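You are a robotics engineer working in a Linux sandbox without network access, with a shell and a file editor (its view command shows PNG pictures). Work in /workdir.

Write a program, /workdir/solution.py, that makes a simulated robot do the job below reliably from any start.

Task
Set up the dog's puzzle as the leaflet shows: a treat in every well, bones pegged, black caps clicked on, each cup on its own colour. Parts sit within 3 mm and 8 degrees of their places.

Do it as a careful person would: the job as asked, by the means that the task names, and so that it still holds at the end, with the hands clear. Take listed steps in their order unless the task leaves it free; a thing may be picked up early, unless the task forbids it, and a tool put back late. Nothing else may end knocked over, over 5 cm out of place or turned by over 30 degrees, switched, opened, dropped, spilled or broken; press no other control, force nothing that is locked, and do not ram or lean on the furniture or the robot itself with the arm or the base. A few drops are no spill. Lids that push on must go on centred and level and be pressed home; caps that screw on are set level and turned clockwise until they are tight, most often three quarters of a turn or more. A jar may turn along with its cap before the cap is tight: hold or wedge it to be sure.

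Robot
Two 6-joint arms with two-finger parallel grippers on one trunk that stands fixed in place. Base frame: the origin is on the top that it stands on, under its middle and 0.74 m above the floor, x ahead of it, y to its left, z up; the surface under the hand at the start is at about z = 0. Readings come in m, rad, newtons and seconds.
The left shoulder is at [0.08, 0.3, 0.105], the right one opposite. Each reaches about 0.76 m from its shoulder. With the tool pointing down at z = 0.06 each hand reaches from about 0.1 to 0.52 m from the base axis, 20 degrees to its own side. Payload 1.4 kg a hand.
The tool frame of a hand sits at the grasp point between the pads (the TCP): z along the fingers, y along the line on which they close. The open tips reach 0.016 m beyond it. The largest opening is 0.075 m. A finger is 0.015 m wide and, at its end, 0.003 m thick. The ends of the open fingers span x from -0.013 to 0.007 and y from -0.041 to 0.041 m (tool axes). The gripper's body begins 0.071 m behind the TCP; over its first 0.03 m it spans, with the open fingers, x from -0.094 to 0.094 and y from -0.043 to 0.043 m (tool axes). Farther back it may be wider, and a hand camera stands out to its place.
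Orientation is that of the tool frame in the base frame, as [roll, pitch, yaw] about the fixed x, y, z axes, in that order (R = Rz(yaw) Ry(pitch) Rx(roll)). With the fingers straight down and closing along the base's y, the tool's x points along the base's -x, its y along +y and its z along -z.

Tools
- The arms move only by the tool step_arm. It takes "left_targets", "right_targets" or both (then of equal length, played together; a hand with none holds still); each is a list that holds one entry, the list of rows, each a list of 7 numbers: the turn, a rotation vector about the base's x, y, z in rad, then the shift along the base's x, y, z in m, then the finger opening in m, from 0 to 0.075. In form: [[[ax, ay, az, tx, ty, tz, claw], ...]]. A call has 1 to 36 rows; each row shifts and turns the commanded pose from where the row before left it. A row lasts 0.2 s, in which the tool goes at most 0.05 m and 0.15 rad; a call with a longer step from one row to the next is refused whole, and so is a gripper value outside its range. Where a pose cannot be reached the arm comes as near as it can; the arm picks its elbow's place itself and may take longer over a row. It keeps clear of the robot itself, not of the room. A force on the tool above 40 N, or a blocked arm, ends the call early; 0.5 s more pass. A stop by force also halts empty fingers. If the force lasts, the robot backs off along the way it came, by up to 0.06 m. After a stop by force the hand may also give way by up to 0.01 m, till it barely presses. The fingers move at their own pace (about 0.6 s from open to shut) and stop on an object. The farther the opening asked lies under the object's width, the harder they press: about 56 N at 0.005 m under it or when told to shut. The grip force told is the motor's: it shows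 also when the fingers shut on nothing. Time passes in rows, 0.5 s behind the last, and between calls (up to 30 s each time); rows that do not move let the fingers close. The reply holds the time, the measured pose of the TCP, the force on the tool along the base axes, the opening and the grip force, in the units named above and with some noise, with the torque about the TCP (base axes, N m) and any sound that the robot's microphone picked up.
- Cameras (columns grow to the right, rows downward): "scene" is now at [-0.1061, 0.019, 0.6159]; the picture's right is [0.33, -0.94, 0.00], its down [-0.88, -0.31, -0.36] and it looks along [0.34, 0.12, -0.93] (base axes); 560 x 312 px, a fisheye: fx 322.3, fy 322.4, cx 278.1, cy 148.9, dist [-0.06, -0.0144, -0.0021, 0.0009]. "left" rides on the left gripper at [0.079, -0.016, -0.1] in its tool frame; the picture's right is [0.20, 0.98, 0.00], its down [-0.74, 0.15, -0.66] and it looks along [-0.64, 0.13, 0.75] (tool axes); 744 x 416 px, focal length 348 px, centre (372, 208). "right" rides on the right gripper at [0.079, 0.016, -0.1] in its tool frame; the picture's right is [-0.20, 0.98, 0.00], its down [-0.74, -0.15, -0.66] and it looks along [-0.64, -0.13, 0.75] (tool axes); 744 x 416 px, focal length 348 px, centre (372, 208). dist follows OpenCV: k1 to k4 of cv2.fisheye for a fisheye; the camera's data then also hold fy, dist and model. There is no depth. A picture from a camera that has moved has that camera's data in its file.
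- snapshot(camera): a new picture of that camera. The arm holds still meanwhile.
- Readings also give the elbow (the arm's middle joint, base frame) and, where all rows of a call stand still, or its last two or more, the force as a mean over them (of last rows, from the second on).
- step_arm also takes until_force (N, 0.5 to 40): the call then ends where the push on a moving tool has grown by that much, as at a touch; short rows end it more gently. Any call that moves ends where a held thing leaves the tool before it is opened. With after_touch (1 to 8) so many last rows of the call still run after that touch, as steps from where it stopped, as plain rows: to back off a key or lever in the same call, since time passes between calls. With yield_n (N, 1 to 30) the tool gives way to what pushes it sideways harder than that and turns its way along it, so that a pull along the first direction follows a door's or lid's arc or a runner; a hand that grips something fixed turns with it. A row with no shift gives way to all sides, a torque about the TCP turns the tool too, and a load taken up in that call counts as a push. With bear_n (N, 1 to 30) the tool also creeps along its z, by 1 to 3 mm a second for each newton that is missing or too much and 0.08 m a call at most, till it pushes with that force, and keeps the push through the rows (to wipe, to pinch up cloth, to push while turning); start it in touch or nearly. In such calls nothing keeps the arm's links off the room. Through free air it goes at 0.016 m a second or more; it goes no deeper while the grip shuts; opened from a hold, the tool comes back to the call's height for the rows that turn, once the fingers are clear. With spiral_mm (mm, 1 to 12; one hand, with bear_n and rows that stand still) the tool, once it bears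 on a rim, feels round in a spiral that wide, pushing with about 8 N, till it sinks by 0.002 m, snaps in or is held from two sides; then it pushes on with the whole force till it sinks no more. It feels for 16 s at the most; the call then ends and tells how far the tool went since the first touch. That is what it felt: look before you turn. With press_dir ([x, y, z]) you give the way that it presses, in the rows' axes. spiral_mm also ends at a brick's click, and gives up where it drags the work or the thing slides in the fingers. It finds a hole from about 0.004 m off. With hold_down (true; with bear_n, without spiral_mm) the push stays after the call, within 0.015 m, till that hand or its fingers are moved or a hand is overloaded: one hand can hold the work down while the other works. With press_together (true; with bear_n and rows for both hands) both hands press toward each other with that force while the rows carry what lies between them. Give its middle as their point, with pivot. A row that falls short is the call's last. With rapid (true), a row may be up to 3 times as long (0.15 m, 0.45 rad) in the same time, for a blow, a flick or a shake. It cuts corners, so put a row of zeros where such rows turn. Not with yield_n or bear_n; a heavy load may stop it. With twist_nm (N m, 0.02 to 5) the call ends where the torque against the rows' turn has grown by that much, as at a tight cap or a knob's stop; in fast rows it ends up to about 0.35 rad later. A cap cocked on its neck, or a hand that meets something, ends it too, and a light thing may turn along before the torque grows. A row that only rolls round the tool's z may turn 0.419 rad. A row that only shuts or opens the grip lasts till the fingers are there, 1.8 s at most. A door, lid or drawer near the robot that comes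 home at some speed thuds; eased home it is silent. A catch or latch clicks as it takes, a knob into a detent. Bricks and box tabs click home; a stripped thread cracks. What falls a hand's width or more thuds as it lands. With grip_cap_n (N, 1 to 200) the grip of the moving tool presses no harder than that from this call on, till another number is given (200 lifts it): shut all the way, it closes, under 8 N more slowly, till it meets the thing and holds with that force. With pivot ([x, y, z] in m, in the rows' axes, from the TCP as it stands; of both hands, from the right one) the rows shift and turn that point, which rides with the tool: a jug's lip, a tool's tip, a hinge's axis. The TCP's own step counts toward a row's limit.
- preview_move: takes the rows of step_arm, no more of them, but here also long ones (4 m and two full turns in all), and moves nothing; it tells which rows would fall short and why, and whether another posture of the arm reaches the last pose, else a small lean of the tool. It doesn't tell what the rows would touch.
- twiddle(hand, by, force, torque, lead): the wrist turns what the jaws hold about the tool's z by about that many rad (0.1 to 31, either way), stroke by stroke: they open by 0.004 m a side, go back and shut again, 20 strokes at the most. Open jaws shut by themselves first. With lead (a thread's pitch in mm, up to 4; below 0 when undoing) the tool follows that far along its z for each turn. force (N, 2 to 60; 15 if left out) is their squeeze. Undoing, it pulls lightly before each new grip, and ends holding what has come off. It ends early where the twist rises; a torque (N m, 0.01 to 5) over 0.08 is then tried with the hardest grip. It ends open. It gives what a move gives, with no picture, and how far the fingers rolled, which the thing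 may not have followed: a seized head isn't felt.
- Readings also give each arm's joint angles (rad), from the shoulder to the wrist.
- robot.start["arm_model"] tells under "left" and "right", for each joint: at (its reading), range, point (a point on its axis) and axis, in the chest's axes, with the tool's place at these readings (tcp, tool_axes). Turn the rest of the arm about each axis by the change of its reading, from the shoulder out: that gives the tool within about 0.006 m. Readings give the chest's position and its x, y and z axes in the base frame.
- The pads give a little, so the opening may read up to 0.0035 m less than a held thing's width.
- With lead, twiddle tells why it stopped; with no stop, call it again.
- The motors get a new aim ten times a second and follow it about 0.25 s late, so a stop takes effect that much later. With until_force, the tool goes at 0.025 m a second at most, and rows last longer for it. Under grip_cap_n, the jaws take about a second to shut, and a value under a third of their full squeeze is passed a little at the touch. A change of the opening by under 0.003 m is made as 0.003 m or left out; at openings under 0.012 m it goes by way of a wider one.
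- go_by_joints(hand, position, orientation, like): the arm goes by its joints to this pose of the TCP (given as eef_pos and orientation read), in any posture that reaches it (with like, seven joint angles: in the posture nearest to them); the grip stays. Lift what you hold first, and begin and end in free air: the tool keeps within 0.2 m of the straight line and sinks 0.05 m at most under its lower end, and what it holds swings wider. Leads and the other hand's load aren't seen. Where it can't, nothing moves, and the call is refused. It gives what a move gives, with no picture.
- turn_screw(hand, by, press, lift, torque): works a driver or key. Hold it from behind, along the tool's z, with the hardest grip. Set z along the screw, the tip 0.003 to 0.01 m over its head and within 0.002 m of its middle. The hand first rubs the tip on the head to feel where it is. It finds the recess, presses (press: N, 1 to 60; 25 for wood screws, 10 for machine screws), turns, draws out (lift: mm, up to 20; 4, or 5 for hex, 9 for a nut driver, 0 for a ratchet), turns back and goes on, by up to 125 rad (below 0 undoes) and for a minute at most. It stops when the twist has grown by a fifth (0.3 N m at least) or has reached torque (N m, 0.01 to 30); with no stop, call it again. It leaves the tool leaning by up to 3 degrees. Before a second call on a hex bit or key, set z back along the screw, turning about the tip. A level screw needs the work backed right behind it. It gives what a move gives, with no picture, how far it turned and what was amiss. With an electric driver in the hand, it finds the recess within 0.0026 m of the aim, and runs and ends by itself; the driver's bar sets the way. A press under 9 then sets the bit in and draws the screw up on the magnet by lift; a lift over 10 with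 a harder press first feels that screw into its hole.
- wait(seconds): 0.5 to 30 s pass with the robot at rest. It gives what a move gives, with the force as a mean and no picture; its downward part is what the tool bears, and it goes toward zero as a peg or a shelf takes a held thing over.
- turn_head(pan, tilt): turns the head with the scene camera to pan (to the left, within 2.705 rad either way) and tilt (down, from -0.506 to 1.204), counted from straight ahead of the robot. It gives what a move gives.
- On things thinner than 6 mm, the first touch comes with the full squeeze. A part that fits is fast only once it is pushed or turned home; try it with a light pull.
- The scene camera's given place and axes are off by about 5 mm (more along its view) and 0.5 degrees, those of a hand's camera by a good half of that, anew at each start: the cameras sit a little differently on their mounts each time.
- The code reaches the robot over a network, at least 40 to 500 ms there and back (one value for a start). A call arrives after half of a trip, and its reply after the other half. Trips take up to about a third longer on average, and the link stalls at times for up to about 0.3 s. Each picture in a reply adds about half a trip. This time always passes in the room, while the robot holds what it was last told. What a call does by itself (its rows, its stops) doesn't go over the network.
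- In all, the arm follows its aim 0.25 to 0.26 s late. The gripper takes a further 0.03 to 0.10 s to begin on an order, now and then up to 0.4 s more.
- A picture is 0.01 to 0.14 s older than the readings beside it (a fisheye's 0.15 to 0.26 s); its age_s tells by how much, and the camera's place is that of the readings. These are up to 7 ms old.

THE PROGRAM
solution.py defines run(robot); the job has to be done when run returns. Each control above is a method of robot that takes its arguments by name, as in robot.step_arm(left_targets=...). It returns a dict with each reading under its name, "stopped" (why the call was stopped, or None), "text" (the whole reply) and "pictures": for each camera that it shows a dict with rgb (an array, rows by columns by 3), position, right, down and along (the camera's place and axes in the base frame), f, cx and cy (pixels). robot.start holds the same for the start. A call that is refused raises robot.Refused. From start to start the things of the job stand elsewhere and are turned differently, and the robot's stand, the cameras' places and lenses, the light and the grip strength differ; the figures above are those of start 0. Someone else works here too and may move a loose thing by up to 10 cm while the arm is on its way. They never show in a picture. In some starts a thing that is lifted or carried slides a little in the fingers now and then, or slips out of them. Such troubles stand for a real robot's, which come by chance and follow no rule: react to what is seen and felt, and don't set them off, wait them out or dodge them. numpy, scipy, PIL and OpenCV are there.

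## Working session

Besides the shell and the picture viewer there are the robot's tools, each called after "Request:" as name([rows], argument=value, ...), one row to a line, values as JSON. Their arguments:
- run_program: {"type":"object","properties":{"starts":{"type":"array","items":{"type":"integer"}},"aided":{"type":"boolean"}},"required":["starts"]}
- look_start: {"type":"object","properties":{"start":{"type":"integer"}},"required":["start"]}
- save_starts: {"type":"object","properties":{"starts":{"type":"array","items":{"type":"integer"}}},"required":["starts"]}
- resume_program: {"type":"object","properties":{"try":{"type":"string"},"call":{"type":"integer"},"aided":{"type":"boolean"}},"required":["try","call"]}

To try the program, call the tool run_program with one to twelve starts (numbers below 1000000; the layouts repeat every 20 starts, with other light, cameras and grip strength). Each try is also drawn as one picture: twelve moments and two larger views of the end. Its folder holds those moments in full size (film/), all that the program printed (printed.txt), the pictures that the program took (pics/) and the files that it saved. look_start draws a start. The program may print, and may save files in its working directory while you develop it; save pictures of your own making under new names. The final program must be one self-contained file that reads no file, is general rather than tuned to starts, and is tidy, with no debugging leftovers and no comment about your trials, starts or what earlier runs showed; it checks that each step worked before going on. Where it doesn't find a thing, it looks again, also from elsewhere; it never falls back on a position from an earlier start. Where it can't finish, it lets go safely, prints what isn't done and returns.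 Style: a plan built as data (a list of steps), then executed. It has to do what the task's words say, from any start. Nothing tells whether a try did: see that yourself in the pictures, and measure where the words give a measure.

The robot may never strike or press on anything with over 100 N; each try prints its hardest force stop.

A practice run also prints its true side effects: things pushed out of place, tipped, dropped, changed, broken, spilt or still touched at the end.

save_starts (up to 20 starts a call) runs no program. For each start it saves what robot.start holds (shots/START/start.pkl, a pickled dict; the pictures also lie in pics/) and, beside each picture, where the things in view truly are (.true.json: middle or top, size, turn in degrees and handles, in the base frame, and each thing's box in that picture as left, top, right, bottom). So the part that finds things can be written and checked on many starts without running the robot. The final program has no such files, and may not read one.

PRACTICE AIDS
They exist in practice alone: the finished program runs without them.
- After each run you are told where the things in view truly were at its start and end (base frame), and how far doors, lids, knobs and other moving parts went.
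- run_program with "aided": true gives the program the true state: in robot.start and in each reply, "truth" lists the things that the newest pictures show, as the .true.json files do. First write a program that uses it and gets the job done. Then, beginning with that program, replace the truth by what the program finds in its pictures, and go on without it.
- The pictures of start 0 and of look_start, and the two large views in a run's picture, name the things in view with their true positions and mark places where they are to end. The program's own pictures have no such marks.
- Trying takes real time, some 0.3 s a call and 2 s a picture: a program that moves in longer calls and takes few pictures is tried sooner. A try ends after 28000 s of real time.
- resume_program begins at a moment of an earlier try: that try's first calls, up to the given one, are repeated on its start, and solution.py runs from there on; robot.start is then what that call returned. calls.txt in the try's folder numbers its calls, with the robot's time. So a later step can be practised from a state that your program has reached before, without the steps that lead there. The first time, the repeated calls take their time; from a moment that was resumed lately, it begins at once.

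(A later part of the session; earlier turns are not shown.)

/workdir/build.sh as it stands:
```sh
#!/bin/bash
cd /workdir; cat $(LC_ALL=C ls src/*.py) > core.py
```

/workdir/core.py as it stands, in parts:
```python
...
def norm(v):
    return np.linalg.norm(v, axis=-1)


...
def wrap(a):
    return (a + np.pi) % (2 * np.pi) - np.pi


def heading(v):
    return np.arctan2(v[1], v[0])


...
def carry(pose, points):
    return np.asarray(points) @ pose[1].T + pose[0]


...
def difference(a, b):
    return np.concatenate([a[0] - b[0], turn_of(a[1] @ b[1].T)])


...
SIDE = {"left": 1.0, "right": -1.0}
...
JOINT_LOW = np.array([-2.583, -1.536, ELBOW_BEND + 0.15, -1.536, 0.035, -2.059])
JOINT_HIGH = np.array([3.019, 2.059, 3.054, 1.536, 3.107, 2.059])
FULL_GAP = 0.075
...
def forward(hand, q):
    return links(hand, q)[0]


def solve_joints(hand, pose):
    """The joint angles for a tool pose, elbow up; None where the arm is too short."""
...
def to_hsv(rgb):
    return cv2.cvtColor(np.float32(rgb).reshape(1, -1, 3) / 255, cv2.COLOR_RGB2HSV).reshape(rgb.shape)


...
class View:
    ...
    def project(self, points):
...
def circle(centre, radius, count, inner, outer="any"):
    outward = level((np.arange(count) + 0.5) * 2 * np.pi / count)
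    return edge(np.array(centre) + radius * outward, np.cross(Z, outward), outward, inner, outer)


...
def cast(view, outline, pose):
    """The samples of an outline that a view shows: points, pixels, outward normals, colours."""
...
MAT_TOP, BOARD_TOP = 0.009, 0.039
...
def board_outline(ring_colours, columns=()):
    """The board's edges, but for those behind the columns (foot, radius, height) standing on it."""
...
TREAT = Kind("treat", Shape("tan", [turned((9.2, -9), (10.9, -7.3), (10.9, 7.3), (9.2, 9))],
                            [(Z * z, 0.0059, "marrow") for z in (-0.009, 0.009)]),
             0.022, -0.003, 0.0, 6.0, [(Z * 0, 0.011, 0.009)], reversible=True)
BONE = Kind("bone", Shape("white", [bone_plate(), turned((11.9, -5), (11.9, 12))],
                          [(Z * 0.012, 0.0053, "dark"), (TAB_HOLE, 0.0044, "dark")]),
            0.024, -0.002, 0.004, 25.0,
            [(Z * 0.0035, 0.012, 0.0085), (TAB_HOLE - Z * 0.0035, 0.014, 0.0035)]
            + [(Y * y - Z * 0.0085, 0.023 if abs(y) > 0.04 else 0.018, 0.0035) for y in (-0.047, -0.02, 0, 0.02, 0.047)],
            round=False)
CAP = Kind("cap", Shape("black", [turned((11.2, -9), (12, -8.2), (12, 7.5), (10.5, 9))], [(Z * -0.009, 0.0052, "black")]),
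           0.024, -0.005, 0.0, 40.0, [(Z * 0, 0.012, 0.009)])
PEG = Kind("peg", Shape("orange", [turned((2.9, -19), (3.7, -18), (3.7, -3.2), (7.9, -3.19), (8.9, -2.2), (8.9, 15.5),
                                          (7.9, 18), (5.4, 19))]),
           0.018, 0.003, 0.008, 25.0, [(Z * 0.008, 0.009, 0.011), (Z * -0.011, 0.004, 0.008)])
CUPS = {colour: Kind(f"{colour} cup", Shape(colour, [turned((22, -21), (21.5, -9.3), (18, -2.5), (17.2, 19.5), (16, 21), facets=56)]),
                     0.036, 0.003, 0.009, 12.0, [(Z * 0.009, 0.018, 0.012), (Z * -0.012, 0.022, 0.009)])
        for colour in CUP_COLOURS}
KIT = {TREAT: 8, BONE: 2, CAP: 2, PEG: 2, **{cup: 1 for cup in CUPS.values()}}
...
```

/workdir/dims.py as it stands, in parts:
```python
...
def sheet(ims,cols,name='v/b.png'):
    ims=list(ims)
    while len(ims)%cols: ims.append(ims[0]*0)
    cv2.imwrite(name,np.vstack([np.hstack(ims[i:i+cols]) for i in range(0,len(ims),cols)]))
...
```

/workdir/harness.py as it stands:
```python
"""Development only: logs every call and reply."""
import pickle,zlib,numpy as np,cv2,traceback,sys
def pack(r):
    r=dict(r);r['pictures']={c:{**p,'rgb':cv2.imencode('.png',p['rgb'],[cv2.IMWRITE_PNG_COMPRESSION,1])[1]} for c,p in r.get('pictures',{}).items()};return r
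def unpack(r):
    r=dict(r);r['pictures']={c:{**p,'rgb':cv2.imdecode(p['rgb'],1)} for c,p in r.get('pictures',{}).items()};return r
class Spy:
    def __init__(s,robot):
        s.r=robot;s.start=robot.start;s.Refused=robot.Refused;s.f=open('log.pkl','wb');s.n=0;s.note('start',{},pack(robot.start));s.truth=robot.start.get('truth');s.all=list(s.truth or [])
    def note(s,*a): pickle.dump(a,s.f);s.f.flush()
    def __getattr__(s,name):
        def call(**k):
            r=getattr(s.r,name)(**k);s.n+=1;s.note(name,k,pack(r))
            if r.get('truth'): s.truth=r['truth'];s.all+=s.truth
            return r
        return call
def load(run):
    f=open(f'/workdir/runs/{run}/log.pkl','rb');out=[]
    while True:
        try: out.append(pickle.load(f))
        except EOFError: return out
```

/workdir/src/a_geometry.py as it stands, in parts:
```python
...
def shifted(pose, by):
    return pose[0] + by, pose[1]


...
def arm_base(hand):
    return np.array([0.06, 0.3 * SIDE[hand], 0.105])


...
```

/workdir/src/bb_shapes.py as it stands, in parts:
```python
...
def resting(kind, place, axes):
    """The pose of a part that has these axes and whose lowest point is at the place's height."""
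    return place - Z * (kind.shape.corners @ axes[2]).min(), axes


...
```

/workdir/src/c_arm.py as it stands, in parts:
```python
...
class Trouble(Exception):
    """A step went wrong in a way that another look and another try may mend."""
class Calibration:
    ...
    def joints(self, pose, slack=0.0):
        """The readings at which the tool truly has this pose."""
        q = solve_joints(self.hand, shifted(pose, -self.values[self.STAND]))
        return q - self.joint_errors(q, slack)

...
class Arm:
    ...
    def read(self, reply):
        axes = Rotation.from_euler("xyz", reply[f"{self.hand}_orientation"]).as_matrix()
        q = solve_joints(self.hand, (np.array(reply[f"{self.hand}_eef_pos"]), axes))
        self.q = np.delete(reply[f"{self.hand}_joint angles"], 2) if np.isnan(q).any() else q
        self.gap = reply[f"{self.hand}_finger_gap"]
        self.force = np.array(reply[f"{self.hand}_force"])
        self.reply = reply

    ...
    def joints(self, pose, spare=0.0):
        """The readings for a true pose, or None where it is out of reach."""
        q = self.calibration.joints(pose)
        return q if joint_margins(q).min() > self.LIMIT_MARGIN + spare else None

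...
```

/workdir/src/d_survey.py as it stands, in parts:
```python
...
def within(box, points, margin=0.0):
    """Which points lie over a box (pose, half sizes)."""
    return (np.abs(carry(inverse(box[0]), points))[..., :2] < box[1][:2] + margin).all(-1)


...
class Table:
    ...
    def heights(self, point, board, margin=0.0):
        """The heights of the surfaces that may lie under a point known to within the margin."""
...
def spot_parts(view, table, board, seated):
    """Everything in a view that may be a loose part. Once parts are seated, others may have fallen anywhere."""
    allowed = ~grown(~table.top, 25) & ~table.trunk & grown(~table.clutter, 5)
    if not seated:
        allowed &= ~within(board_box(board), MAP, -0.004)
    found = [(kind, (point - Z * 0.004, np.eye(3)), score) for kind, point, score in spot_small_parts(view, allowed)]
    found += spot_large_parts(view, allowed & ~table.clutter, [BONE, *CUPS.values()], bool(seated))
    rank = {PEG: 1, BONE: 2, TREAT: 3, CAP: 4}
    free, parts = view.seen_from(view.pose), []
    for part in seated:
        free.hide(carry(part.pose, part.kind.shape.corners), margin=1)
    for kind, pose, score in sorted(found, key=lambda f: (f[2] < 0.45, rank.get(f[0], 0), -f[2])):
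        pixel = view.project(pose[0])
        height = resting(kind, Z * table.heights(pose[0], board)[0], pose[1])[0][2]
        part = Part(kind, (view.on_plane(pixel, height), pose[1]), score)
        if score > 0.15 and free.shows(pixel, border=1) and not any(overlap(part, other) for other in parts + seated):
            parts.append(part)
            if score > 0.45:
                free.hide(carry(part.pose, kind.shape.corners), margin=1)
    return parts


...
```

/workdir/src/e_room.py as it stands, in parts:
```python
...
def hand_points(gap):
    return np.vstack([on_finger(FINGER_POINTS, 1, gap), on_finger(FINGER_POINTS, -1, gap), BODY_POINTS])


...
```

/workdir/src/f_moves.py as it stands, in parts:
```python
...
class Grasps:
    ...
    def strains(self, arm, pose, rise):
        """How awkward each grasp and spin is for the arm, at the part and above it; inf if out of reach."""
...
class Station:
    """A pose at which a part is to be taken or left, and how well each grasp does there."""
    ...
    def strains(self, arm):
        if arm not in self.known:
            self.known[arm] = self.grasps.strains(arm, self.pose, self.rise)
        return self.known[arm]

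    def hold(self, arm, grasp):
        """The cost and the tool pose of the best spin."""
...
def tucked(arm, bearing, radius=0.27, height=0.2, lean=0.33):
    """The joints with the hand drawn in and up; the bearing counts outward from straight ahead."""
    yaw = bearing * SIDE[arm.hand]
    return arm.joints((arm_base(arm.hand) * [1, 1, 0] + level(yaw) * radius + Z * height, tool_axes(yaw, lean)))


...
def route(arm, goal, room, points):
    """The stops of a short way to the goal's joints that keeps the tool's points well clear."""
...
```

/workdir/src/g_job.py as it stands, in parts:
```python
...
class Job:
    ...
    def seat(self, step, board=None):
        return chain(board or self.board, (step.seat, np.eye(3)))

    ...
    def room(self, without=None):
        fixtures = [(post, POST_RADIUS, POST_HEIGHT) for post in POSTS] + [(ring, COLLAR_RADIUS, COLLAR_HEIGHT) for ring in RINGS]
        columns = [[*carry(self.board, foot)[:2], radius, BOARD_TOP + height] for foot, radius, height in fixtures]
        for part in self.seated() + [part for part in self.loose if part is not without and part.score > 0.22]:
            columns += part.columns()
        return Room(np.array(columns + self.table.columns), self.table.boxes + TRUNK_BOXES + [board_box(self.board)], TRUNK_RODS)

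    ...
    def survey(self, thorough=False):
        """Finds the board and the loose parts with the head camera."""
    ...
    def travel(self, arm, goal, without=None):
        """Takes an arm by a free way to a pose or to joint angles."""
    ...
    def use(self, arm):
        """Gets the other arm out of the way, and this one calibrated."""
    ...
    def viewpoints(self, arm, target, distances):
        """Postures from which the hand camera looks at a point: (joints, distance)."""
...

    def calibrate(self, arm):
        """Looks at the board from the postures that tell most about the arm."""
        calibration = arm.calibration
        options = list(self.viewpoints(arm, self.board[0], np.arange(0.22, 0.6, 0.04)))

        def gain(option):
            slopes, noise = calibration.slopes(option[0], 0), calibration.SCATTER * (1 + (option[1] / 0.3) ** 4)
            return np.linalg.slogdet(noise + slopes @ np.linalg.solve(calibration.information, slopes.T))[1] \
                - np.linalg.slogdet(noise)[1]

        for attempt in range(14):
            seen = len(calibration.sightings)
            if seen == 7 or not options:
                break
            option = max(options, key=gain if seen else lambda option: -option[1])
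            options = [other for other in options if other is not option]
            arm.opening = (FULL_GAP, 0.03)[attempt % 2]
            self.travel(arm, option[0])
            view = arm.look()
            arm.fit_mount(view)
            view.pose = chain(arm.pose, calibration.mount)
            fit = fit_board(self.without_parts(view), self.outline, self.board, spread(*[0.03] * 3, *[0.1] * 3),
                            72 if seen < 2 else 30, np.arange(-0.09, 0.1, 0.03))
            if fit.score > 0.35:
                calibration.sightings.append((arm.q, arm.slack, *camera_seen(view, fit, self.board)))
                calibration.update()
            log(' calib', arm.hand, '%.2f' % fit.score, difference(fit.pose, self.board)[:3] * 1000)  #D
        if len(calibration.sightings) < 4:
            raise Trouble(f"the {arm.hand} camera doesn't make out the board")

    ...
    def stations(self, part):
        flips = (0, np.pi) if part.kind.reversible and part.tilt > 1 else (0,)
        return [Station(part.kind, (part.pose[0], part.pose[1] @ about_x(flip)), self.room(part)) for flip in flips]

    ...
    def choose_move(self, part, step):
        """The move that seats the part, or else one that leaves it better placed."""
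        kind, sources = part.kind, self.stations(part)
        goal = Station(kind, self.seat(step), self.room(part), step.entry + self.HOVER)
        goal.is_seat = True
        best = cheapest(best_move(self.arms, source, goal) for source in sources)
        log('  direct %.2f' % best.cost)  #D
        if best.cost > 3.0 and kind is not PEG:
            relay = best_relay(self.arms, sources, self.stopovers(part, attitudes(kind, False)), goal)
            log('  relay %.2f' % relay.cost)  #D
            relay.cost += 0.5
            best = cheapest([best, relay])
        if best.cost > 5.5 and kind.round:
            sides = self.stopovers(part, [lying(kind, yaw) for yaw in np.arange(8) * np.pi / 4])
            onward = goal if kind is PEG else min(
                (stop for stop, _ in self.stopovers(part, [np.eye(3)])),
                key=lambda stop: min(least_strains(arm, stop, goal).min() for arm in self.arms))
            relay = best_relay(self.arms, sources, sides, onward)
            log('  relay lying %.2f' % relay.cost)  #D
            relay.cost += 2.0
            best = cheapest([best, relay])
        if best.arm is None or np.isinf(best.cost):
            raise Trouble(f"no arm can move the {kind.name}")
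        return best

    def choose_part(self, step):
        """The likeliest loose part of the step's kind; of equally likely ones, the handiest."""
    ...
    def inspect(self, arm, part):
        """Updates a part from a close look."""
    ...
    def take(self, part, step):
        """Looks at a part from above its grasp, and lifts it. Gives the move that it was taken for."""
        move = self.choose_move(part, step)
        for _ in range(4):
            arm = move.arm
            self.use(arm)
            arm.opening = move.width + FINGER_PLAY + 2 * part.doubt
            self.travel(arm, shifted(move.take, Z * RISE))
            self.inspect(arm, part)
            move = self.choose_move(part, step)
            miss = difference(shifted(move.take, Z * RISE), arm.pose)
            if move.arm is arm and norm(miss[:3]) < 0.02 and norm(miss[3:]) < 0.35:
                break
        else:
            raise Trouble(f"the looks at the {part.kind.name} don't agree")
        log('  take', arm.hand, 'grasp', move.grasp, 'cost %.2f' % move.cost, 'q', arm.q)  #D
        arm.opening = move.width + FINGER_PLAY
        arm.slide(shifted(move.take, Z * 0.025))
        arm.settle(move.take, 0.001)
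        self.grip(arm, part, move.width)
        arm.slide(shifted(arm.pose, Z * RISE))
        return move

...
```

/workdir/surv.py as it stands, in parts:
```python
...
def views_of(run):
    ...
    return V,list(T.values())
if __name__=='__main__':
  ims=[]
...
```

```bash
cd /workdir && cat > dev.py <<'E'
"""Development only."""
import sys,os,pickle,time,json,traceback
import core
from core import *
from harness import Spy
np.set_printoptions(precision=1,suppress=True,linewidth=170)
KINDS={k.name:k for k in KIT}
def kind_of(t):
    n=t['name'].split();return CUPS.get(n[0]) if n[-1]=='cup' else dict(treat=TREAT,paddle=BONE,cap=CAP,peg=PEG).get(n[-1])
class P(pickle.Pickler):
    def persistent_id(s,o):
        if isinstance(o,Kind): return 'k'+o.name
        if isinstance(o,Shape): return 's'+[k for k in KIT if k.shape is o][0].name
        if isinstance(o,Spy): return 'robot'
        if callable(o) and getattr(o,'__name__','')=='outline': return 'outline'
class U(pickle.Unpickler):
    robot=None
    def persistent_load(s,i):
        return KINDS[i[1:]] if i[0]=='k' else KINDS[i[1:]].shape if i[0]=='s' else s.robot if i=='robot' else board_outline(['green','red','yellow','purple'])
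def packed(v):
    v=copy(v);v.rgb=cv2.imencode('.png',np.uint8(v.rgb+.5),[cv2.IMWRITE_PNG_COMPRESSION,1])[1];v.hsv=None;v.hidden=cv2.imencode('.png',v.hidden)[1];return v
def unpacked(v):
    v=copy(v);v.rgb=np.float32(cv2.imdecode(v.rgb,1));v.hsv=to_hsv(v.rgb);v.hidden=cv2.imdecode(v.hidden,0);return v
def kept(run):
    f=open(f'/workdir/runs/{run}/keep.pkl','rb');out=[]
    while True:
        try: out.append(U(f).load())
        except EOFError: return out
def state(run,n): return U(open(f'/workdir/runs/{run}/state_{n}.pkl','rb')).load()
def run(robot,resume=None,only=None,main=None):
    robot=Spy(robot);lf=open('log.txt','w');kf=open('keep.pkl','wb')
    def log(*a): print('[%d]'%robot.n,*a,file=lf,flush=True)
    def keep(tag,view,things,job):
        if tag=='step':
            log('==',view.name,'cpu %d'%time.process_time());P(open(f'state_{robot.n}.pkl','wb')).dump(job);return
        P(kf).dump((tag,robot.n,packed(view),[copy(t) for t in things],robot.truth,job.board));kf.flush()
        if tag in('inspect','held','after') and robot.truth:
            p=things[0];T=[t for t in robot.truth if kind_of(t) is p.kind]
            if T:
                c=carry(p.pose,-X*.01*(p.kind is BONE));t=min(T,key=lambda t:norm(c-t['centre']))
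                log('    truth-found',(np.array(t['centre'])-c)*1000,'tilt',t['tilt'],*(['yaw %.1f'%np.degrees(wrap(np.radians(t['yaw']+90)-heading(p.pose[1][:,0])))] if p.kind is BONE else []))
    core.log=log;core.keep=keep;core.print=lambda *a:(print(*a),log('!!',*a))
    if resume:
        u=U(open(f'/workdir/runs/{resume[0]}/state_{resume[1]}.pkl','rb'));u.robot=robot;job=u.load();robot.n=resume[1]
    else: job=Job(robot)
    if only:
        mp=core.make_plan
        if job.plan: only(job.plan)
        core.make_plan=lambda c:only(mp(c))
    try: (main or Job.run)(job)
    finally: log('end cpu %d'%time.process_time());print('calls',robot.n,'cpu',int(time.process_time()))
E
cat > kv.py <<'E'
"""kv.py run tags [from to] : sheet of kept views"""
from dev import *
from dims import sheet
def tile(k,size=260,full=False):
    tag,n,v,things,truth,board=k;v=unpacked(v)
    items=[(t.kind.shape,t.pose) if isinstance(t,Part) else t for t in things]
    if full or tag in('board','survey'):
        s=-1 if v.fisheye is None else 1.33;h,w=v.hidden.shape;M=np.array([[s,0,w-1 if s<0 else 0],[0,s,h-1 if s<0 else 0.]]);dim=(744,416)
    else:
        ctr=v.project(items[0][1][0]);r=max(np.abs(v.project(carry(items[0][1],things[0].kind.shape.corners))-ctr).max()+14,55);s=size/2/r
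        M=np.array([[-s,0,size/2+s*ctr[0]],[0,-s,size/2+s*ctr[1]]]);dim=(size,size)
    im=cv2.warpAffine(np.uint8(v.rgb[...,::-1]),M,dim,flags=cv2.INTER_CUBIC)
    if tag=='survey':
        for t in things:
            if t.score>.22: q=np.int32(M@[*v.project(t.pose[0]),1]);cv2.putText(im,t.kind.name[:2]+'%d'%(t.score*100),(int(q[0])+4,int(q[1])-5),0,.36,(0,255,255),1);cv2.circle(im,tuple(map(int,q)),1,(255,0,255),-1)
    elif DOTS:
      for shape,pose in items:
        for q in cast(v,shape,pose)[1]: cv2.circle(im,tuple(map(int,(M@[*q,1])*16)),10,(255,255,0),-1,cv2.LINE_AA,4)
    cv2.putText(im,f'{n} {tag}',(3,13),0,.45,(0,255,255),1)
    return im
DOTS=not os.environ.get('ND')
if __name__=='__main__':
    a=sys.argv;lo,hi=(int(a[3]),int(a[4])) if len(a)>4 else (0,1e9);full=bool(os.environ.get('FULL'))
    K=[k for r in a[1].split(',') for k in kept(r) if k[0] in a[2].split(',') and lo<=k[1]<=hi]
    if os.environ.get('KIND'): K=[k for k in K if isinstance(k[3][0],Part) and os.environ['KIND'] in k[3][0].kind.name]
    big=full or any(k[0] in('board','survey') for k in K)
    sheet([tile(k,full=big) for k in K[:6 if big else 24]],2 if big else 6)
E
cat > solution.py <<'E'
import sys;sys.path.insert(0,'/workdir')
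import dev
def only(plan):
    del plan[3:]
    return plan
def run(robot): dev.run(robot,only=only)
E
./build.sh; python3 - <<'E'
import sys;sys.path.insert(0,'/workdir')
import time;t=time.time()
from dev import *
print(time.time()-t)
rng=np.random.default_rng(0)
for h in SIDE:
    for i in range(200):
        q=rng.uniform(JOINT_LOW,JOINT_HIGH)*[.5,1,1,1,1,1];p=forward(h,q);r=solve_joints(h,p)
        if not np.isnan(r).any(): assert norm(difference(forward(h,r),p))<1e-6,(q,r)
print('ok')
E
cat surv.py | head -20
```

```text
0.4691925048828125
ok
from dims import *
from harness import *
def views_of(run):
    L=load(run);last=None;V=[];T={}
    for n,k,r in L:
        if 'left_joint angles' in r: last=r
        if len(V)<2:
            for t in r.get('truth') or []: T[(t['name'],tuple(t['centre']))]=t
        if n=='snapshot' and k['camera']=='scene' and len(V)<2:
            v=View(unpack(r)['pictures']['scene'])
            for h in SIDE: hide_arm(v,h,np.delete(last[f'{h}_joint angles'],2))
            V.append(v)
    return V,list(T.values())
if __name__=='__main__':
  ims=[]
  for run in sys.argv[1:]:
    V,T=views_of(run);V=V[::-1];t0=time.time()
    p,cols=find_board(V[0]);f=fit_board(V[0],board_outline(cols),p,spread(.02,.02,.006,.009,.009,.1),10,(-.04,0,.04))
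    board=level_pose(f.pose,BOARD_TOP);cam=camera_seen(V[0],f,board)[0]
    for v in V: v.pose=cam
```

```bash
cd /workdir && cat > t.py <<'E'
from dev import *
from surv import views_of
from harness import load,unpack
core.log=print
class R: pass
run=sys.argv[1];r=R();r.start=load(run)[0][2];job=Job(r);V,T=views_of(run);V=iter(V)
job.head_view=lambda b:next(V)
t=time.time();job.survey(True);print('survey',time.time()-t)
print([(p.kind.name,round(p.score,2)) for p in job.loose])
for a in job.arms: a.q=tucked(a,2.35,.3,.21);print(len(list(job.viewpoints(a,job.board[0],np.arange(.22,.6,.04)))))
for s in job.plan:
    t=time.time();p=job.choose_part(s);m=job.choose_move(p,s);t1=time.time();a=m.arm
    q=a.joints(shifted(m.take,Z*RISE));n1=len(route(a,q,job.room(),hand_points(.05)));a.q=q
    q=a.joints(shifted(m.leave,Z*m.goal.rise));n2=len(route(a,q,job.room(p),hand_points(.03)));a.q=q
    print(s.name,p.pose[0]*1000,a.hand,m.grasp,'%.2f'%m.cost,m.goal.pose[0]*1000,n1,n2,'t %.1f %.1f'%(t1-t,time.time()-t1))
    job.loose.remove(p);s.done=True
E
python3 t.py 010_start1 | grep -v direct
```

```text
board [308.37 -26.91  39.  ] -0.0451178627635938 0.864885547604061
survey 3.263018846511841
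[('treat', np.float32(1.0)), ('treat', np.float32(0.99)), ('treat', np.float32(0.99)), ('treat', np.float32(0.98)), ('yellow cup', np.float64(0.93)), ('cap', np.float32(0.91)), ('peg', np.float32(0.9)), ('peg', np.float32(0.9)), ('green cup', np.float64(0.87)), ('red cup', np.float64(0.86)), ('treat', np.float32(0.86)), ('purple cup', np.float64(0.84)), ('cap', np.float32(0.81)), ('treat', np.float32(0.61)), ('bone', np.float64(0.58)), ('bone', np.float64(0.57)), ('cap', np.float32(0.54)), ('treat', np.float32(0.5)), ('treat', np.float32(0.46)), ('cap', np.float32(0.38)), ('cap', np.float32(0.38)), ('cap', np.float32(0.35)), ('yellow cup', np.float64(0.34)), ('treat', np.float32(0.32)), ('cap', np.float32(0.31)), ('treat', np.float32(0.3)), ('bone', np.float64(0.29)), ('treat', np.float32(0.28)), ('treat', np.float32(0.27)), ('cap', np.float32(0.25)), ('treat', np.float32(0.22)), ('cap', np.float32(0.22)), ('treat', np.float32(0.22)), ('treat', np.float32(0.21)), ('treat', np.float32(0.2)), ('cap', np.float32(0.2)), ('treat', np.float32(0.2)), ('cap', np.float32(0.2)), ('treat', np.float32(0.2)), ('treat', np.float32(0.2)), ('cap', np.float32(0.2)), ('treat', np.float32(0.2)), ('treat', np.float32(0.19)), ('cap', np.float32(0.19)), ('treat', np.float32(0.19)), ('cap', np.float32(0.19)), ('treat', np.float32(0.18)), ('treat', np.float32(0.18)), ('cap', np.float32(0.18)), ('treat', np.float32(0.18)), ('bone', np.float64(0.18)), ('treat', np.float32(0.18)), ('cap', np.float32(0.17)), ('treat', np.float32(0.17)), ('cap', np.float32(0.17)), ('treat', np.float32(0.17)), ('bone', np.float64(0.17)), ('treat', np.float32(0.17)), ('bone', np.float64(0.16)), ('treat', np.float32(0.16)), ('treat', np.float32(0.16)), ('treat', np.float32(0.15)), ('treat', np.float32(0.15)), ('treat',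 np.float32(0.15)), ('treat', np.float32(0.15)), ('cap', np.float32(0.15))]
14
18
treat 1 [127.86 122.15   9.  ] right 15 0.73 [ 360.29 -130.95   45.  ] 2 2 t 0.3 0.7
treat 2 [251.11 254.83  18.  ] left 15 0.76 [360.34 -58.95  45.  ] 1 2 t 0.2 0.7
treat 3 [297.26 148.48  18.  ] right 16 0.90 [360.39   5.05  45.  ] 2 2 t 0.2 0.5
treat 4 [433.7  317.03  18.  ] left 15 0.72 [360.45  77.05  45.  ] 3 2 t 0.2 0.4
treat 5 [359.46 357.16  18.  ] left 16 0.80 [ 256.29 -128.87   52.4 ] 2 2 t 0.1 0.5
treat 6 [277.2  206.67  18.  ] left 15 0.67 [256.34 -60.87  52.4 ] 2 2 t 0.2 0.4
treat 7 [252.04 384.76   9.  ] left 15 0.73 [256.4    7.13  52.4 ] 2 2 t 0.2 0.6
treat 8 [501.92 266.87  18.  ] left 15 0.74 [256.45  75.13  52.4 ] 2 2 t 0.2 0.5
bone 1 [ 385.03 -279.28   21.09] right 101 0.28 [360.42  41.05  51.  ] 2 1 t 0.0 0.5
bone 2 [ 502.46 -368.81   21.37] right 76 0.05 [360.32 -94.95  51.  ] 2 2 t 0.0 0.6
  relay inf
  relay lying infTraceback (most recent call last):
  File "/workdir/t.py", line 12, in <module>
    t=time.time();p=job.choose_part(s);m=job.choose_move(p,s);t1=time.time();a=m.arm
                                         ~~~~~~~~~~~~~~~^^^^^
  File "/workdir/core.py", line 1614, in choose_move
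    raise Trouble(f"no arm can move the {kind.name}")
core.Trouble: no arm can move the cap
```

```bash
cd /workdir && sed -i 's/^print(\[(p.kind.name.*$//' t.py && cat >> t.py <<'E'
E
python3 - <<'E'
import re
s=open('/workdir/t.py').read()
s=s.replace("for s in job.plan:","for s in job.plan:\n    if s.kind is CAP: break\n")
s+='''
p=job.choose_part(s);print(p.pose[0],p.score);src=job.stations(p)[0];goal=Station(CAP,job.seat(s),job.room(p),.024)
a=job.arms[1]
for g in range(10,20): print(g,src.strains(a)[g].min(),src.hold(a,g)[0],goal.strains(a)[g].min(),goal.hold(a,g)[0])
print([(o.kind.name,o.pose[0]*1000,o.score) for o in job.loose if norm(o.pose[0]-p.pose[0])<.08])
'''
open('/workdir/t2.py','w').write(s)
E
python3 t2.py 010_start1 | tail -12
```

```text
[ 0.18 -0.21  0.01] 0.8096775
10 0.2731911404911998 inf 0.44034420559932985 0.5119786226773562
11 0.16422438846200801 inf 0.3483150957653245 0.3493614597630467
12 0.06233676341152607 inf 0.310307301225392 0.31032894006295125
13 0.015695087610974774 inf 0.5166240514282784 0.5166240514282784
14 0.0006365291846044442 inf inf inf
15 0.01610512207486249 inf 0.289825074823525 0.289825074823525
16 0.11423060379321154 inf 0.06124252835089046 0.06124252835089046
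17 0.2966379092177357 inf 0.13739261084523738 0.13744546854109024
18 0.4870594661694688 inf 0.24398108646695257 0.24539982713886413
19 0.7341485083993586 inf 0.3810071190534279 0.40847407204035274
[('cap', array([ 184.86, -207.64,    9.  ]), np.float32(0.8096775)), ('cap', array([ 204.96, -140.45,   18.  ]), np.float32(0.2459538))]
```

```bash
cd /workdir && cat > ed.py <<'E'
def sub(f,a,b,n=1):
    f='/workdir/src/'+f if '/' not in f else f
    s=open(f).read();assert a in s,(f,a);open(f,'w').write(s.replace(a,b,n))
def between(f,a,b,new):
    f='/workdir/src/'+f if '/' not in f else f
    s=open(f).read();i=s.index(a);j=s.index(b,i+1) if b else len(s);open(f,'w').write(s[:i]+new+s[j:])
E
python3 - <<'E'
from ed import *
sub('d_survey.py','''        height = resting(kind, Z * table.heights(pose[0], board)[0], pose[1])[0][2]
        part =''','''        ground = max(table.heights(pose[0], board)[0], MAT_TOP * within(table.mat, pose[0], 0.015))
        height = resting(kind, Z * ground, pose[1])[0][2]
        part =''')
sub('g_job.py','''        if best.arm is None or np.isinf(best.cost):
            raise Trouble(f"no arm can move the {kind.name}")
        return best
''','''        return best if np.isfinite(best.cost) else None
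''')
between('g_job.py','''        move = self.choose_move(part, step)
        for _ in range(4):''','''        log('  take',''','''        move = self.choose_move(part, step)
        for _ in range(4):
            arm = move.arm if move else min(self.arms, key=lambda arm: norm(part.pose[0] - arm_base(arm.hand)))
            self.use(arm)
            arm.opening = move.width + FINGER_PLAY + 2 * part.doubt if move else FULL_GAP
            self.travel(arm, shifted(move.take, Z * RISE) if move else self.nearest_viewpoint(arm, part.pose[0]))
            self.inspect(arm, part)
            move = self.choose_move(part, step)
            if move is None:
                raise Trouble(f"no arm can move the {part.kind.name}")
            miss = difference(shifted(move.take, Z * RISE), arm.pose)
            if move.arm is arm and norm(miss[:3]) < 0.02 and norm(miss[3:]) < 0.35:
                break
        else:
            raise Trouble(f"the looks at the {part.kind.name} don't agree")
''')
sub('g_job.py','''    def calibrate(self, arm):''','''    def nearest_viewpoint(self, arm, target):
        options = list(self.viewpoints(arm, target, np.arange(0.17, 0.4, 0.02)))
        if not options:
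            raise Trouble(f"the {arm.hand} camera can't get near")
        return min(options, key=lambda option: option[1] + 0.02 * abs(option[0][5]))[0]

    def calibrate(self, arm):''')
E
./build.sh; for r in 010_start1 007_start14 008_start5; do python3 t.py $r | grep -v direct | cut -c1-100; done
```

```text
board [308.37 -26.91  39.  ] -0.0451178627635938 0.864885547604061
survey 4.263020038604736
14
18
treat 1 [127.86 122.15   9.  ] right 15 0.73 [ 360.29 -130.95   45.  ] 2 2 t 0.4 0.9
treat 2 [251.11 254.83  18.  ] left 15 0.76 [360.34 -58.95  45.  ] 1 2 t 0.3 0.8
treat 3 [297.26 148.48  18.  ] right 16 0.90 [360.39   5.05  45.  ] 2 2 t 0.3 0.6
treat 4 [433.7  317.03  18.  ] left 15 0.72 [360.45  77.05  45.  ] 3 2 t 0.2 0.5
treat 5 [359.46 357.16  18.  ] left 16 0.81 [ 256.29 -128.87   52.4 ] 2 2 t 0.2 0.7
treat 6 [277.2  206.67  18.  ] left 15 0.67 [256.34 -60.87  52.4 ] 2 2 t 0.3 0.6
treat 7 [247.1  379.23  18.  ] left 15 0.65 [256.4    7.13  52.4 ] 2 2 t 0.2 0.8
treat 8 [501.92 266.87  18.  ] left 15 0.74 [256.45  75.13  52.4 ] 2 2 t 0.3 0.6
bone 1 [ 385.03 -279.28   21.09] right 101 0.28 [360.42  41.05  51.  ] 2 1 t 0.0 0.5
bone 2 [ 502.46 -368.81   21.37] right 76 0.05 [360.32 -94.95  51.  ] 2 2 t 0.0 0.5
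cap 1 [ 180.88 -204.66   18.  ] left 16 0.56 [360.42  41.05  72.  ] 3 2 t 0.1 0.5
  relay inf
  relay lying inf
board [259.05  15.44  39.  ] 0.2924977816252162 0.8366674362045461
survey 2.988450050354004
15
17
treat 1 [136.75 158.53  18.  ] right 15 0.77 [311.58 -88.29  45.  ] 3 3 t 0.2 0.8
treat 2 [221.03 188.63  18.  ] left 14 0.95 [311.21 -16.29  45.  ] 1 2 t 0.2 0.7
treat 3 [387.58 272.91  18.  ] left 16 1.52 [310.88  47.71  45.  ] 3 3 t 0.2 0.5
treat 4 [200.96 405.35  18.  ] left 14 0.77 [310.51 119.71  45.  ] 2 2 t 0.2 0.5
treat 5 [273.2  270.91  18.  ] left 15 0.68 [207.57 -86.82  52.4 ] 2 2 t 0.2 0.5
  relay inf
  relay lying inf
board [303.84 -26.16  39.  ] -0.3581591101323797 0.8335475396754493
survey 2.474327564239502
13
18
treat 1 [ 398.69 -490.81    9.  ] right 18 2.48 [ 355.18 -130.49   45.  ] 2 2 t 0.2 0.7
  relay inf
  relay lying infTraceback (most recent call last):
  File "/workdir/t.py", line 12, in <module>
    t=time.time();p=job.choose_part(s);m=job.choose_move(p,s);t1=time.time();a=m.arm
                                                                               ^^^^^
AttributeError: 'NoneType' object has no attribute 'arm'
Traceback (most recent call last):
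  File "/workdir/t.py", line 12, in <module>
    t=time.time();p=job.choose_part(s);m=job.choose_move(p,s);t1=time.time();a=m.arm
                                                                               ^^^^^
AttributeError: 'NoneType' object has no attribute 'arm'
Traceback (most recent call last):
  File "/workdir/t.py", line 12, in <module>
    t=time.time();p=job.choose_part(s);m=job.choose_move(p,s);t1=time.time();a=m.arm
                                                                               ^^^^^
AttributeError: 'NoneType' object has no attribute 'arm'
```

Request:
run_program(starts=[0], aided=true)

```text
start 0: the program ran to its end; ended at 319 s after 110 calls; force stops 0; side effects: none; picture: runs/011_start0/film.png
truly, at the start (base frame, m): marrow treat middle [0.111, 0.127, 0.009], turned 135.0 degrees; marrow treat middle [0.168, 0.105, 0.013], turned -76.0 degrees; marrow treat middle [0.228, 0.188, 0.018], turned -128.0 degrees; marrow treat middle [0.28, 0.215, 0.018], turned 166.0 degrees; marrow treat middle [0.515, 0.297, 0.011], turned 96.0 degrees; marrow treat middle [0.289, 0.358, 0.018], turned -173.0 degrees; marrow treat middle [0.422, 0.375, 0.011], turned 178.0 degrees; marrow treat middle [0.29, 0.266, 0.018], turned -47.0 degrees; green puzzle cup middle [0.45, 0.17, 0.03], turned -90.0 degrees; red puzzle cup middle [0.381, 0.22, 0.03], turned 21.0 degrees; yellow puzzle cup middle [0.488, 0.018, 0.03], turned 1.0 degrees; purple puzzle cup middle [0.365, 0.371, 0.027], turned 114.0 degrees; bone paddle middle [0.455, -0.28, 0.021], turned -90.0 degrees; lock peg middle [0.426, -0.021, 0.028], turned 149.0 degrees; bone paddle middle [0.37, -0.28, 0.021], turned -90.0 degrees; lock peg middle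 [0.286, -0.375, 0.028], turned -60.0 degrees
truly, at the end (base frame, m): marrow treat middle [0.168, 0.105, 0.013], turned -76.0 degrees; marrow treat middle [0.36, -0.062, 0.027], turned -176.0 degrees; marrow treat middle [0.28, 0.215, 0.018], turned 166.0 degrees; marrow treat middle [0.515, 0.297, 0.011], turned 96.0 degrees; marrow treat middle [0.36, 0.002, 0.027], turned 100.0 degrees; marrow treat middle [0.422, 0.375, 0.011], turned 178.0 degrees; marrow treat middle [0.29, 0.266, 0.018], turned -47.0 degrees; green puzzle cup middle [0.45, 0.17, 0.03], turned -90.0 degrees; red puzzle cup middle [0.381, 0.22, 0.03], turned 21.0 degrees; yellow puzzle cup middle [0.488, 0.018, 0.03], turned 1.0 degrees; purple puzzle cup middle [0.365, 0.371, 0.027], turned 114.0 degrees; bone paddle middle [0.455, -0.28, 0.021], turned -90.0 degrees; lock peg middle [0.426, -0.021, 0.028], turned 149.0 degrees; bone paddle middle [0.37, -0.28, 0.021], turned -90.0 degrees; lock peg middle [0.286, -0.375, 0.028], turned -60.0 degrees; black post cap middle [0.204, -0.229, 0.018], turned 89.0 degrees
treat 1: the treat is not where it was seen
calls 110 cpu 25
```

```bash
cd /workdir && grep -v calib runs/011_start0/log.txt | cut -c1-150; python3 kv.py 011_start0 inspect,held,after
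```

```text
[9] board [302.7 -22.6  39. ] 0.1262351047944677 0.838700332511156
[9] == treat 1 cpu 5
[9]   direct 1.13
[26]    options 0.66 t31 z16 0.66 t31 z16 0.13 t0 z17 0.32 t0 z9 0.26 t90 z10 0.21 t90 z10 0.07 t90 z19 0.07 t89 z19
[26]     truth-found [ 4.  -7.6 -3.3] tilt 31
[26]   seen treat 0.66 [164.  112.6  16.3] tilt 31 moved [ 1.5 -1.4  7.3]
[26]   direct 0.89
[28]    options 0.24 t0 z9 0.17 t89 z10 0.19 t90 z10 0.14 t90 z10 0.11 t89 z10 0.12 t89 z10 0.12 t89 z10
[28]     truth-found [ 5.9 -8.9  3.9] tilt 31
[28]   seen treat 0.24 [162.1 113.9   9.1] tilt 0 moved [-1.9  1.3 -7.2]
[28] !! treat 1: the treat is not where it was seen
[33] == treat 1 cpu 14
[33]   direct 0.74
[36]    options 0.57 t0 z10 0.24 t90 z11 0.18 t91 z10 0.12 t90 z10 0.20 t90 z11 0.12 t90 z11 0.13 t91 z10
[36]     truth-found [ 1.  -8.9 -1.6] tilt 0
[36]   seen treat 0.57 [110.  135.9  10.6] tilt 0 moved [ 0.4 -0.5  1.6]
[36]   direct 0.65
[36]   take right grasp 15 cost 0.65 q [1.4 0.6 1.2 1.1 1.6 0.1]
[37]    settle [  1.7  -1.  -27.8] [-0.6  0.2  0.1]
[38]    settle [-0.2 -1.2 -2.7] [-0.4 -0.1 -0.2]
[39]    settle [-0.1 -0.7 -0.7] [-0.4 -0.2  0.1]
[40]    settle [-0.1 -0.3  0.3] [-0.1 -0.1  0.2]
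[41]   grip gap 20.3 in hand [-1.2  0.  14.2] 8.3
[44]     truth-found [ 4.5 -6.3 -0.5] tilt 0
[44]   held 0.50 [ 0.7  0.2 -1.7] [-0.2 -0.3  0.1]
[44]   board 0.79 295 [-0.8 -0.7 -0.5] [-0.1  0.2  0. ]
[44]    settle [ -1.3   2.5 -10.1] [-0.1 -0.   0. ]
[45]    settle [0.1 0.7 0.1] [ 0.2 -0.   0.3]
[46]    settle [0.3 0.5 1.6] [ 0.2 -0.1  0. ]
[47]    settle [1.1 0.7 1.1] [ 0.3 -0.3  0. ]
[48]    settled [1.4 0.5 0.8] [ 0.2 -0.4 -0.2]
[49]   inserted [-1.3 -1.3  0. ] [-0.4  0.6  1.2]
[52]     truth-found [  2.1  -7.5 -18. ] tilt 0
[52] == treat 2 cpu 16
[52]   direct 0.73
[70]    options 0.79 t0 z19 0.38 t90 z20 0.26 t87 z20 0.33 t90 z20 0.21 t90 z20 0.23 t89 z20 0.20 t90 z19
[70]     truth-found [ 5.6 -7.5 -1.4] tilt 0
[70]   seen treat 0.79 [222.4 195.5  19.4] tilt 0 moved [-4.6 -1.2  1.4]
[70]   direct 0.78
[72]    options 0.83 t0 z19 0.44 t89 z20 0.44 t89 z20 0.31 t92 z20 0.26 t89 z20 0.21 t90 z20 0.22 t88 z19
[72]     truth-found [ 5.6 -8.6 -1.9] tilt 0
[72]   seen treat 0.83 [222.4 196.6  19.9] tilt 0 moved [0.  1.2 0.5]
[72]   direct 0.76
[74]    options 0.79 t0 z19 0.43 t90 z20 0.41 t90 z20 0.27 t88 z20 0.29 t92 z20 0.21 t89 z20 0.20 t90 z20
[74]     truth-found [ 6.6 -7.6 -1.6] tilt 0
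[74]   seen treat 0.79 [221.4 195.6  19.6] tilt 0 moved [-1.  -1.  -0.3]
[74]   direct 0.77
[74]   take left grasp 16 cost 0.77 q [ 0.6 -0.4  2.3  0.9  1.7  0.6]
[75]    settle [  1.8  -0.3 -24.3] [-0.  -0.5  0.1]
[76]    settle [1.1 0.  0.6] [-0.2 -0.2 -0.2]
[77]    settle [1.4 0.8 0.8] [ 0.2 -0.4  0.1]
[78]    settle [ 0.2 -0.5 -0.2] [0.1 0.  0.2]
[79]   grip gap 20.0 in hand [-0.6 -0.5 15.6] 5.6
[82]     truth-found [ 4.9 -8.1  0.3] tilt 0
[82]   held 0.76 [ 3.5 -0.3  1.6] [0.  0.9 0. ]
[82]   board 0.66 229 [-0.6  0.3 -1.1] [ 0.   0.  -0.1]
[82]    settle [ -0.   -1.5 -13.8] [ 0.1  0.1 -0. ]
[83]    settle [-0.2 -0.1 -3.6] [-0.   0.5 -0.1]
[84]    settle [-0.1 -0.5  0.6] [-0.1 -0.3  0.1]
[85]    settle [-0.2 -0.7  0.8] [-0.  -0.2  0.1]
[86]    settled [ 0.1 -0.9  1.3] [-0.2 -0.2  0.1]
[87]   inserted [0.8 0.6 1.3] [ 2.8 -2.3  0.9]
[90]     truth-found [  5.3  -7.5 -18. ] tilt 0
[90] == treat 3 cpu 23
[90]   direct 0.73
[92]    options 0.78 t0 z19 0.41 t1 z9 0.75 t0 z19 0.33 t90 z20 0.75 t0 z19 0.34 t90 z20 0.16 t90 z10 0.31 t90 z11
[92]     truth-found [ 7.9 -9.  -1.1] tilt 0
[92]   seen treat 0.78 [281.1 367.   19.1] tilt 0 moved [-6.2 -2.2  1.1]
[92]   direct 0.67
[92]   take left grasp 15 cost 0.67 q [-0.3 -0.1  2.1  1.   1.5  0. ]
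[93]    settle [  0.5   1.1 -24.6] [-0.1  0.  -0. ]
[94]    settle [-0.7  1.3  1.3] [-0.   0.1  0.1]
[95]    settle [1.1 0.9 1.1] [ 0.1 -0.3  0.2]
[96]    settle [0.9 0.  0.8] [ 0.2 -0.3 -0. ]
[97]    settled [0.4 0.1 0.5] [ 0.2 -0.2  0.2]
[98]   grip gap 20.0 in hand [-2.   0.  14.1] 8.9
[101]     truth-found [ 5.3 -8.4 -0.3] tilt 0
[101]   held 0.78 [ 1.5 -0.4  0.7] [ 1.  -0.1 -0.4]
[101]   board 0.84 266 [-1.1  0.3 -0.9] [ 0.1  0.2 -0.2]
[101]    settle [ -3.1  -2.  -13.3] [ 0.9 -0.1 -0. ]
[102]    settle [-0.9  0.3 -2.3] [ 0.4 -0.2  0.4]
[103]    settle [-0.7  0.5  0.3] [ 0.2 -0.1  0.2]
[104]    settle [ 1.2 -1.1  2.4] [-0.3 -0.2 -0. ]
[105]    settled [1.1 1.2 0.4] [ 0.1 -0.2 -0. ]
[106]   inserted [2.1 0.8 0.6] [ 1.9 -2.6  0.8]
[109]     truth-found [  5.4  -7.5 -18. ] tilt 0
[110] end cpu 25
```

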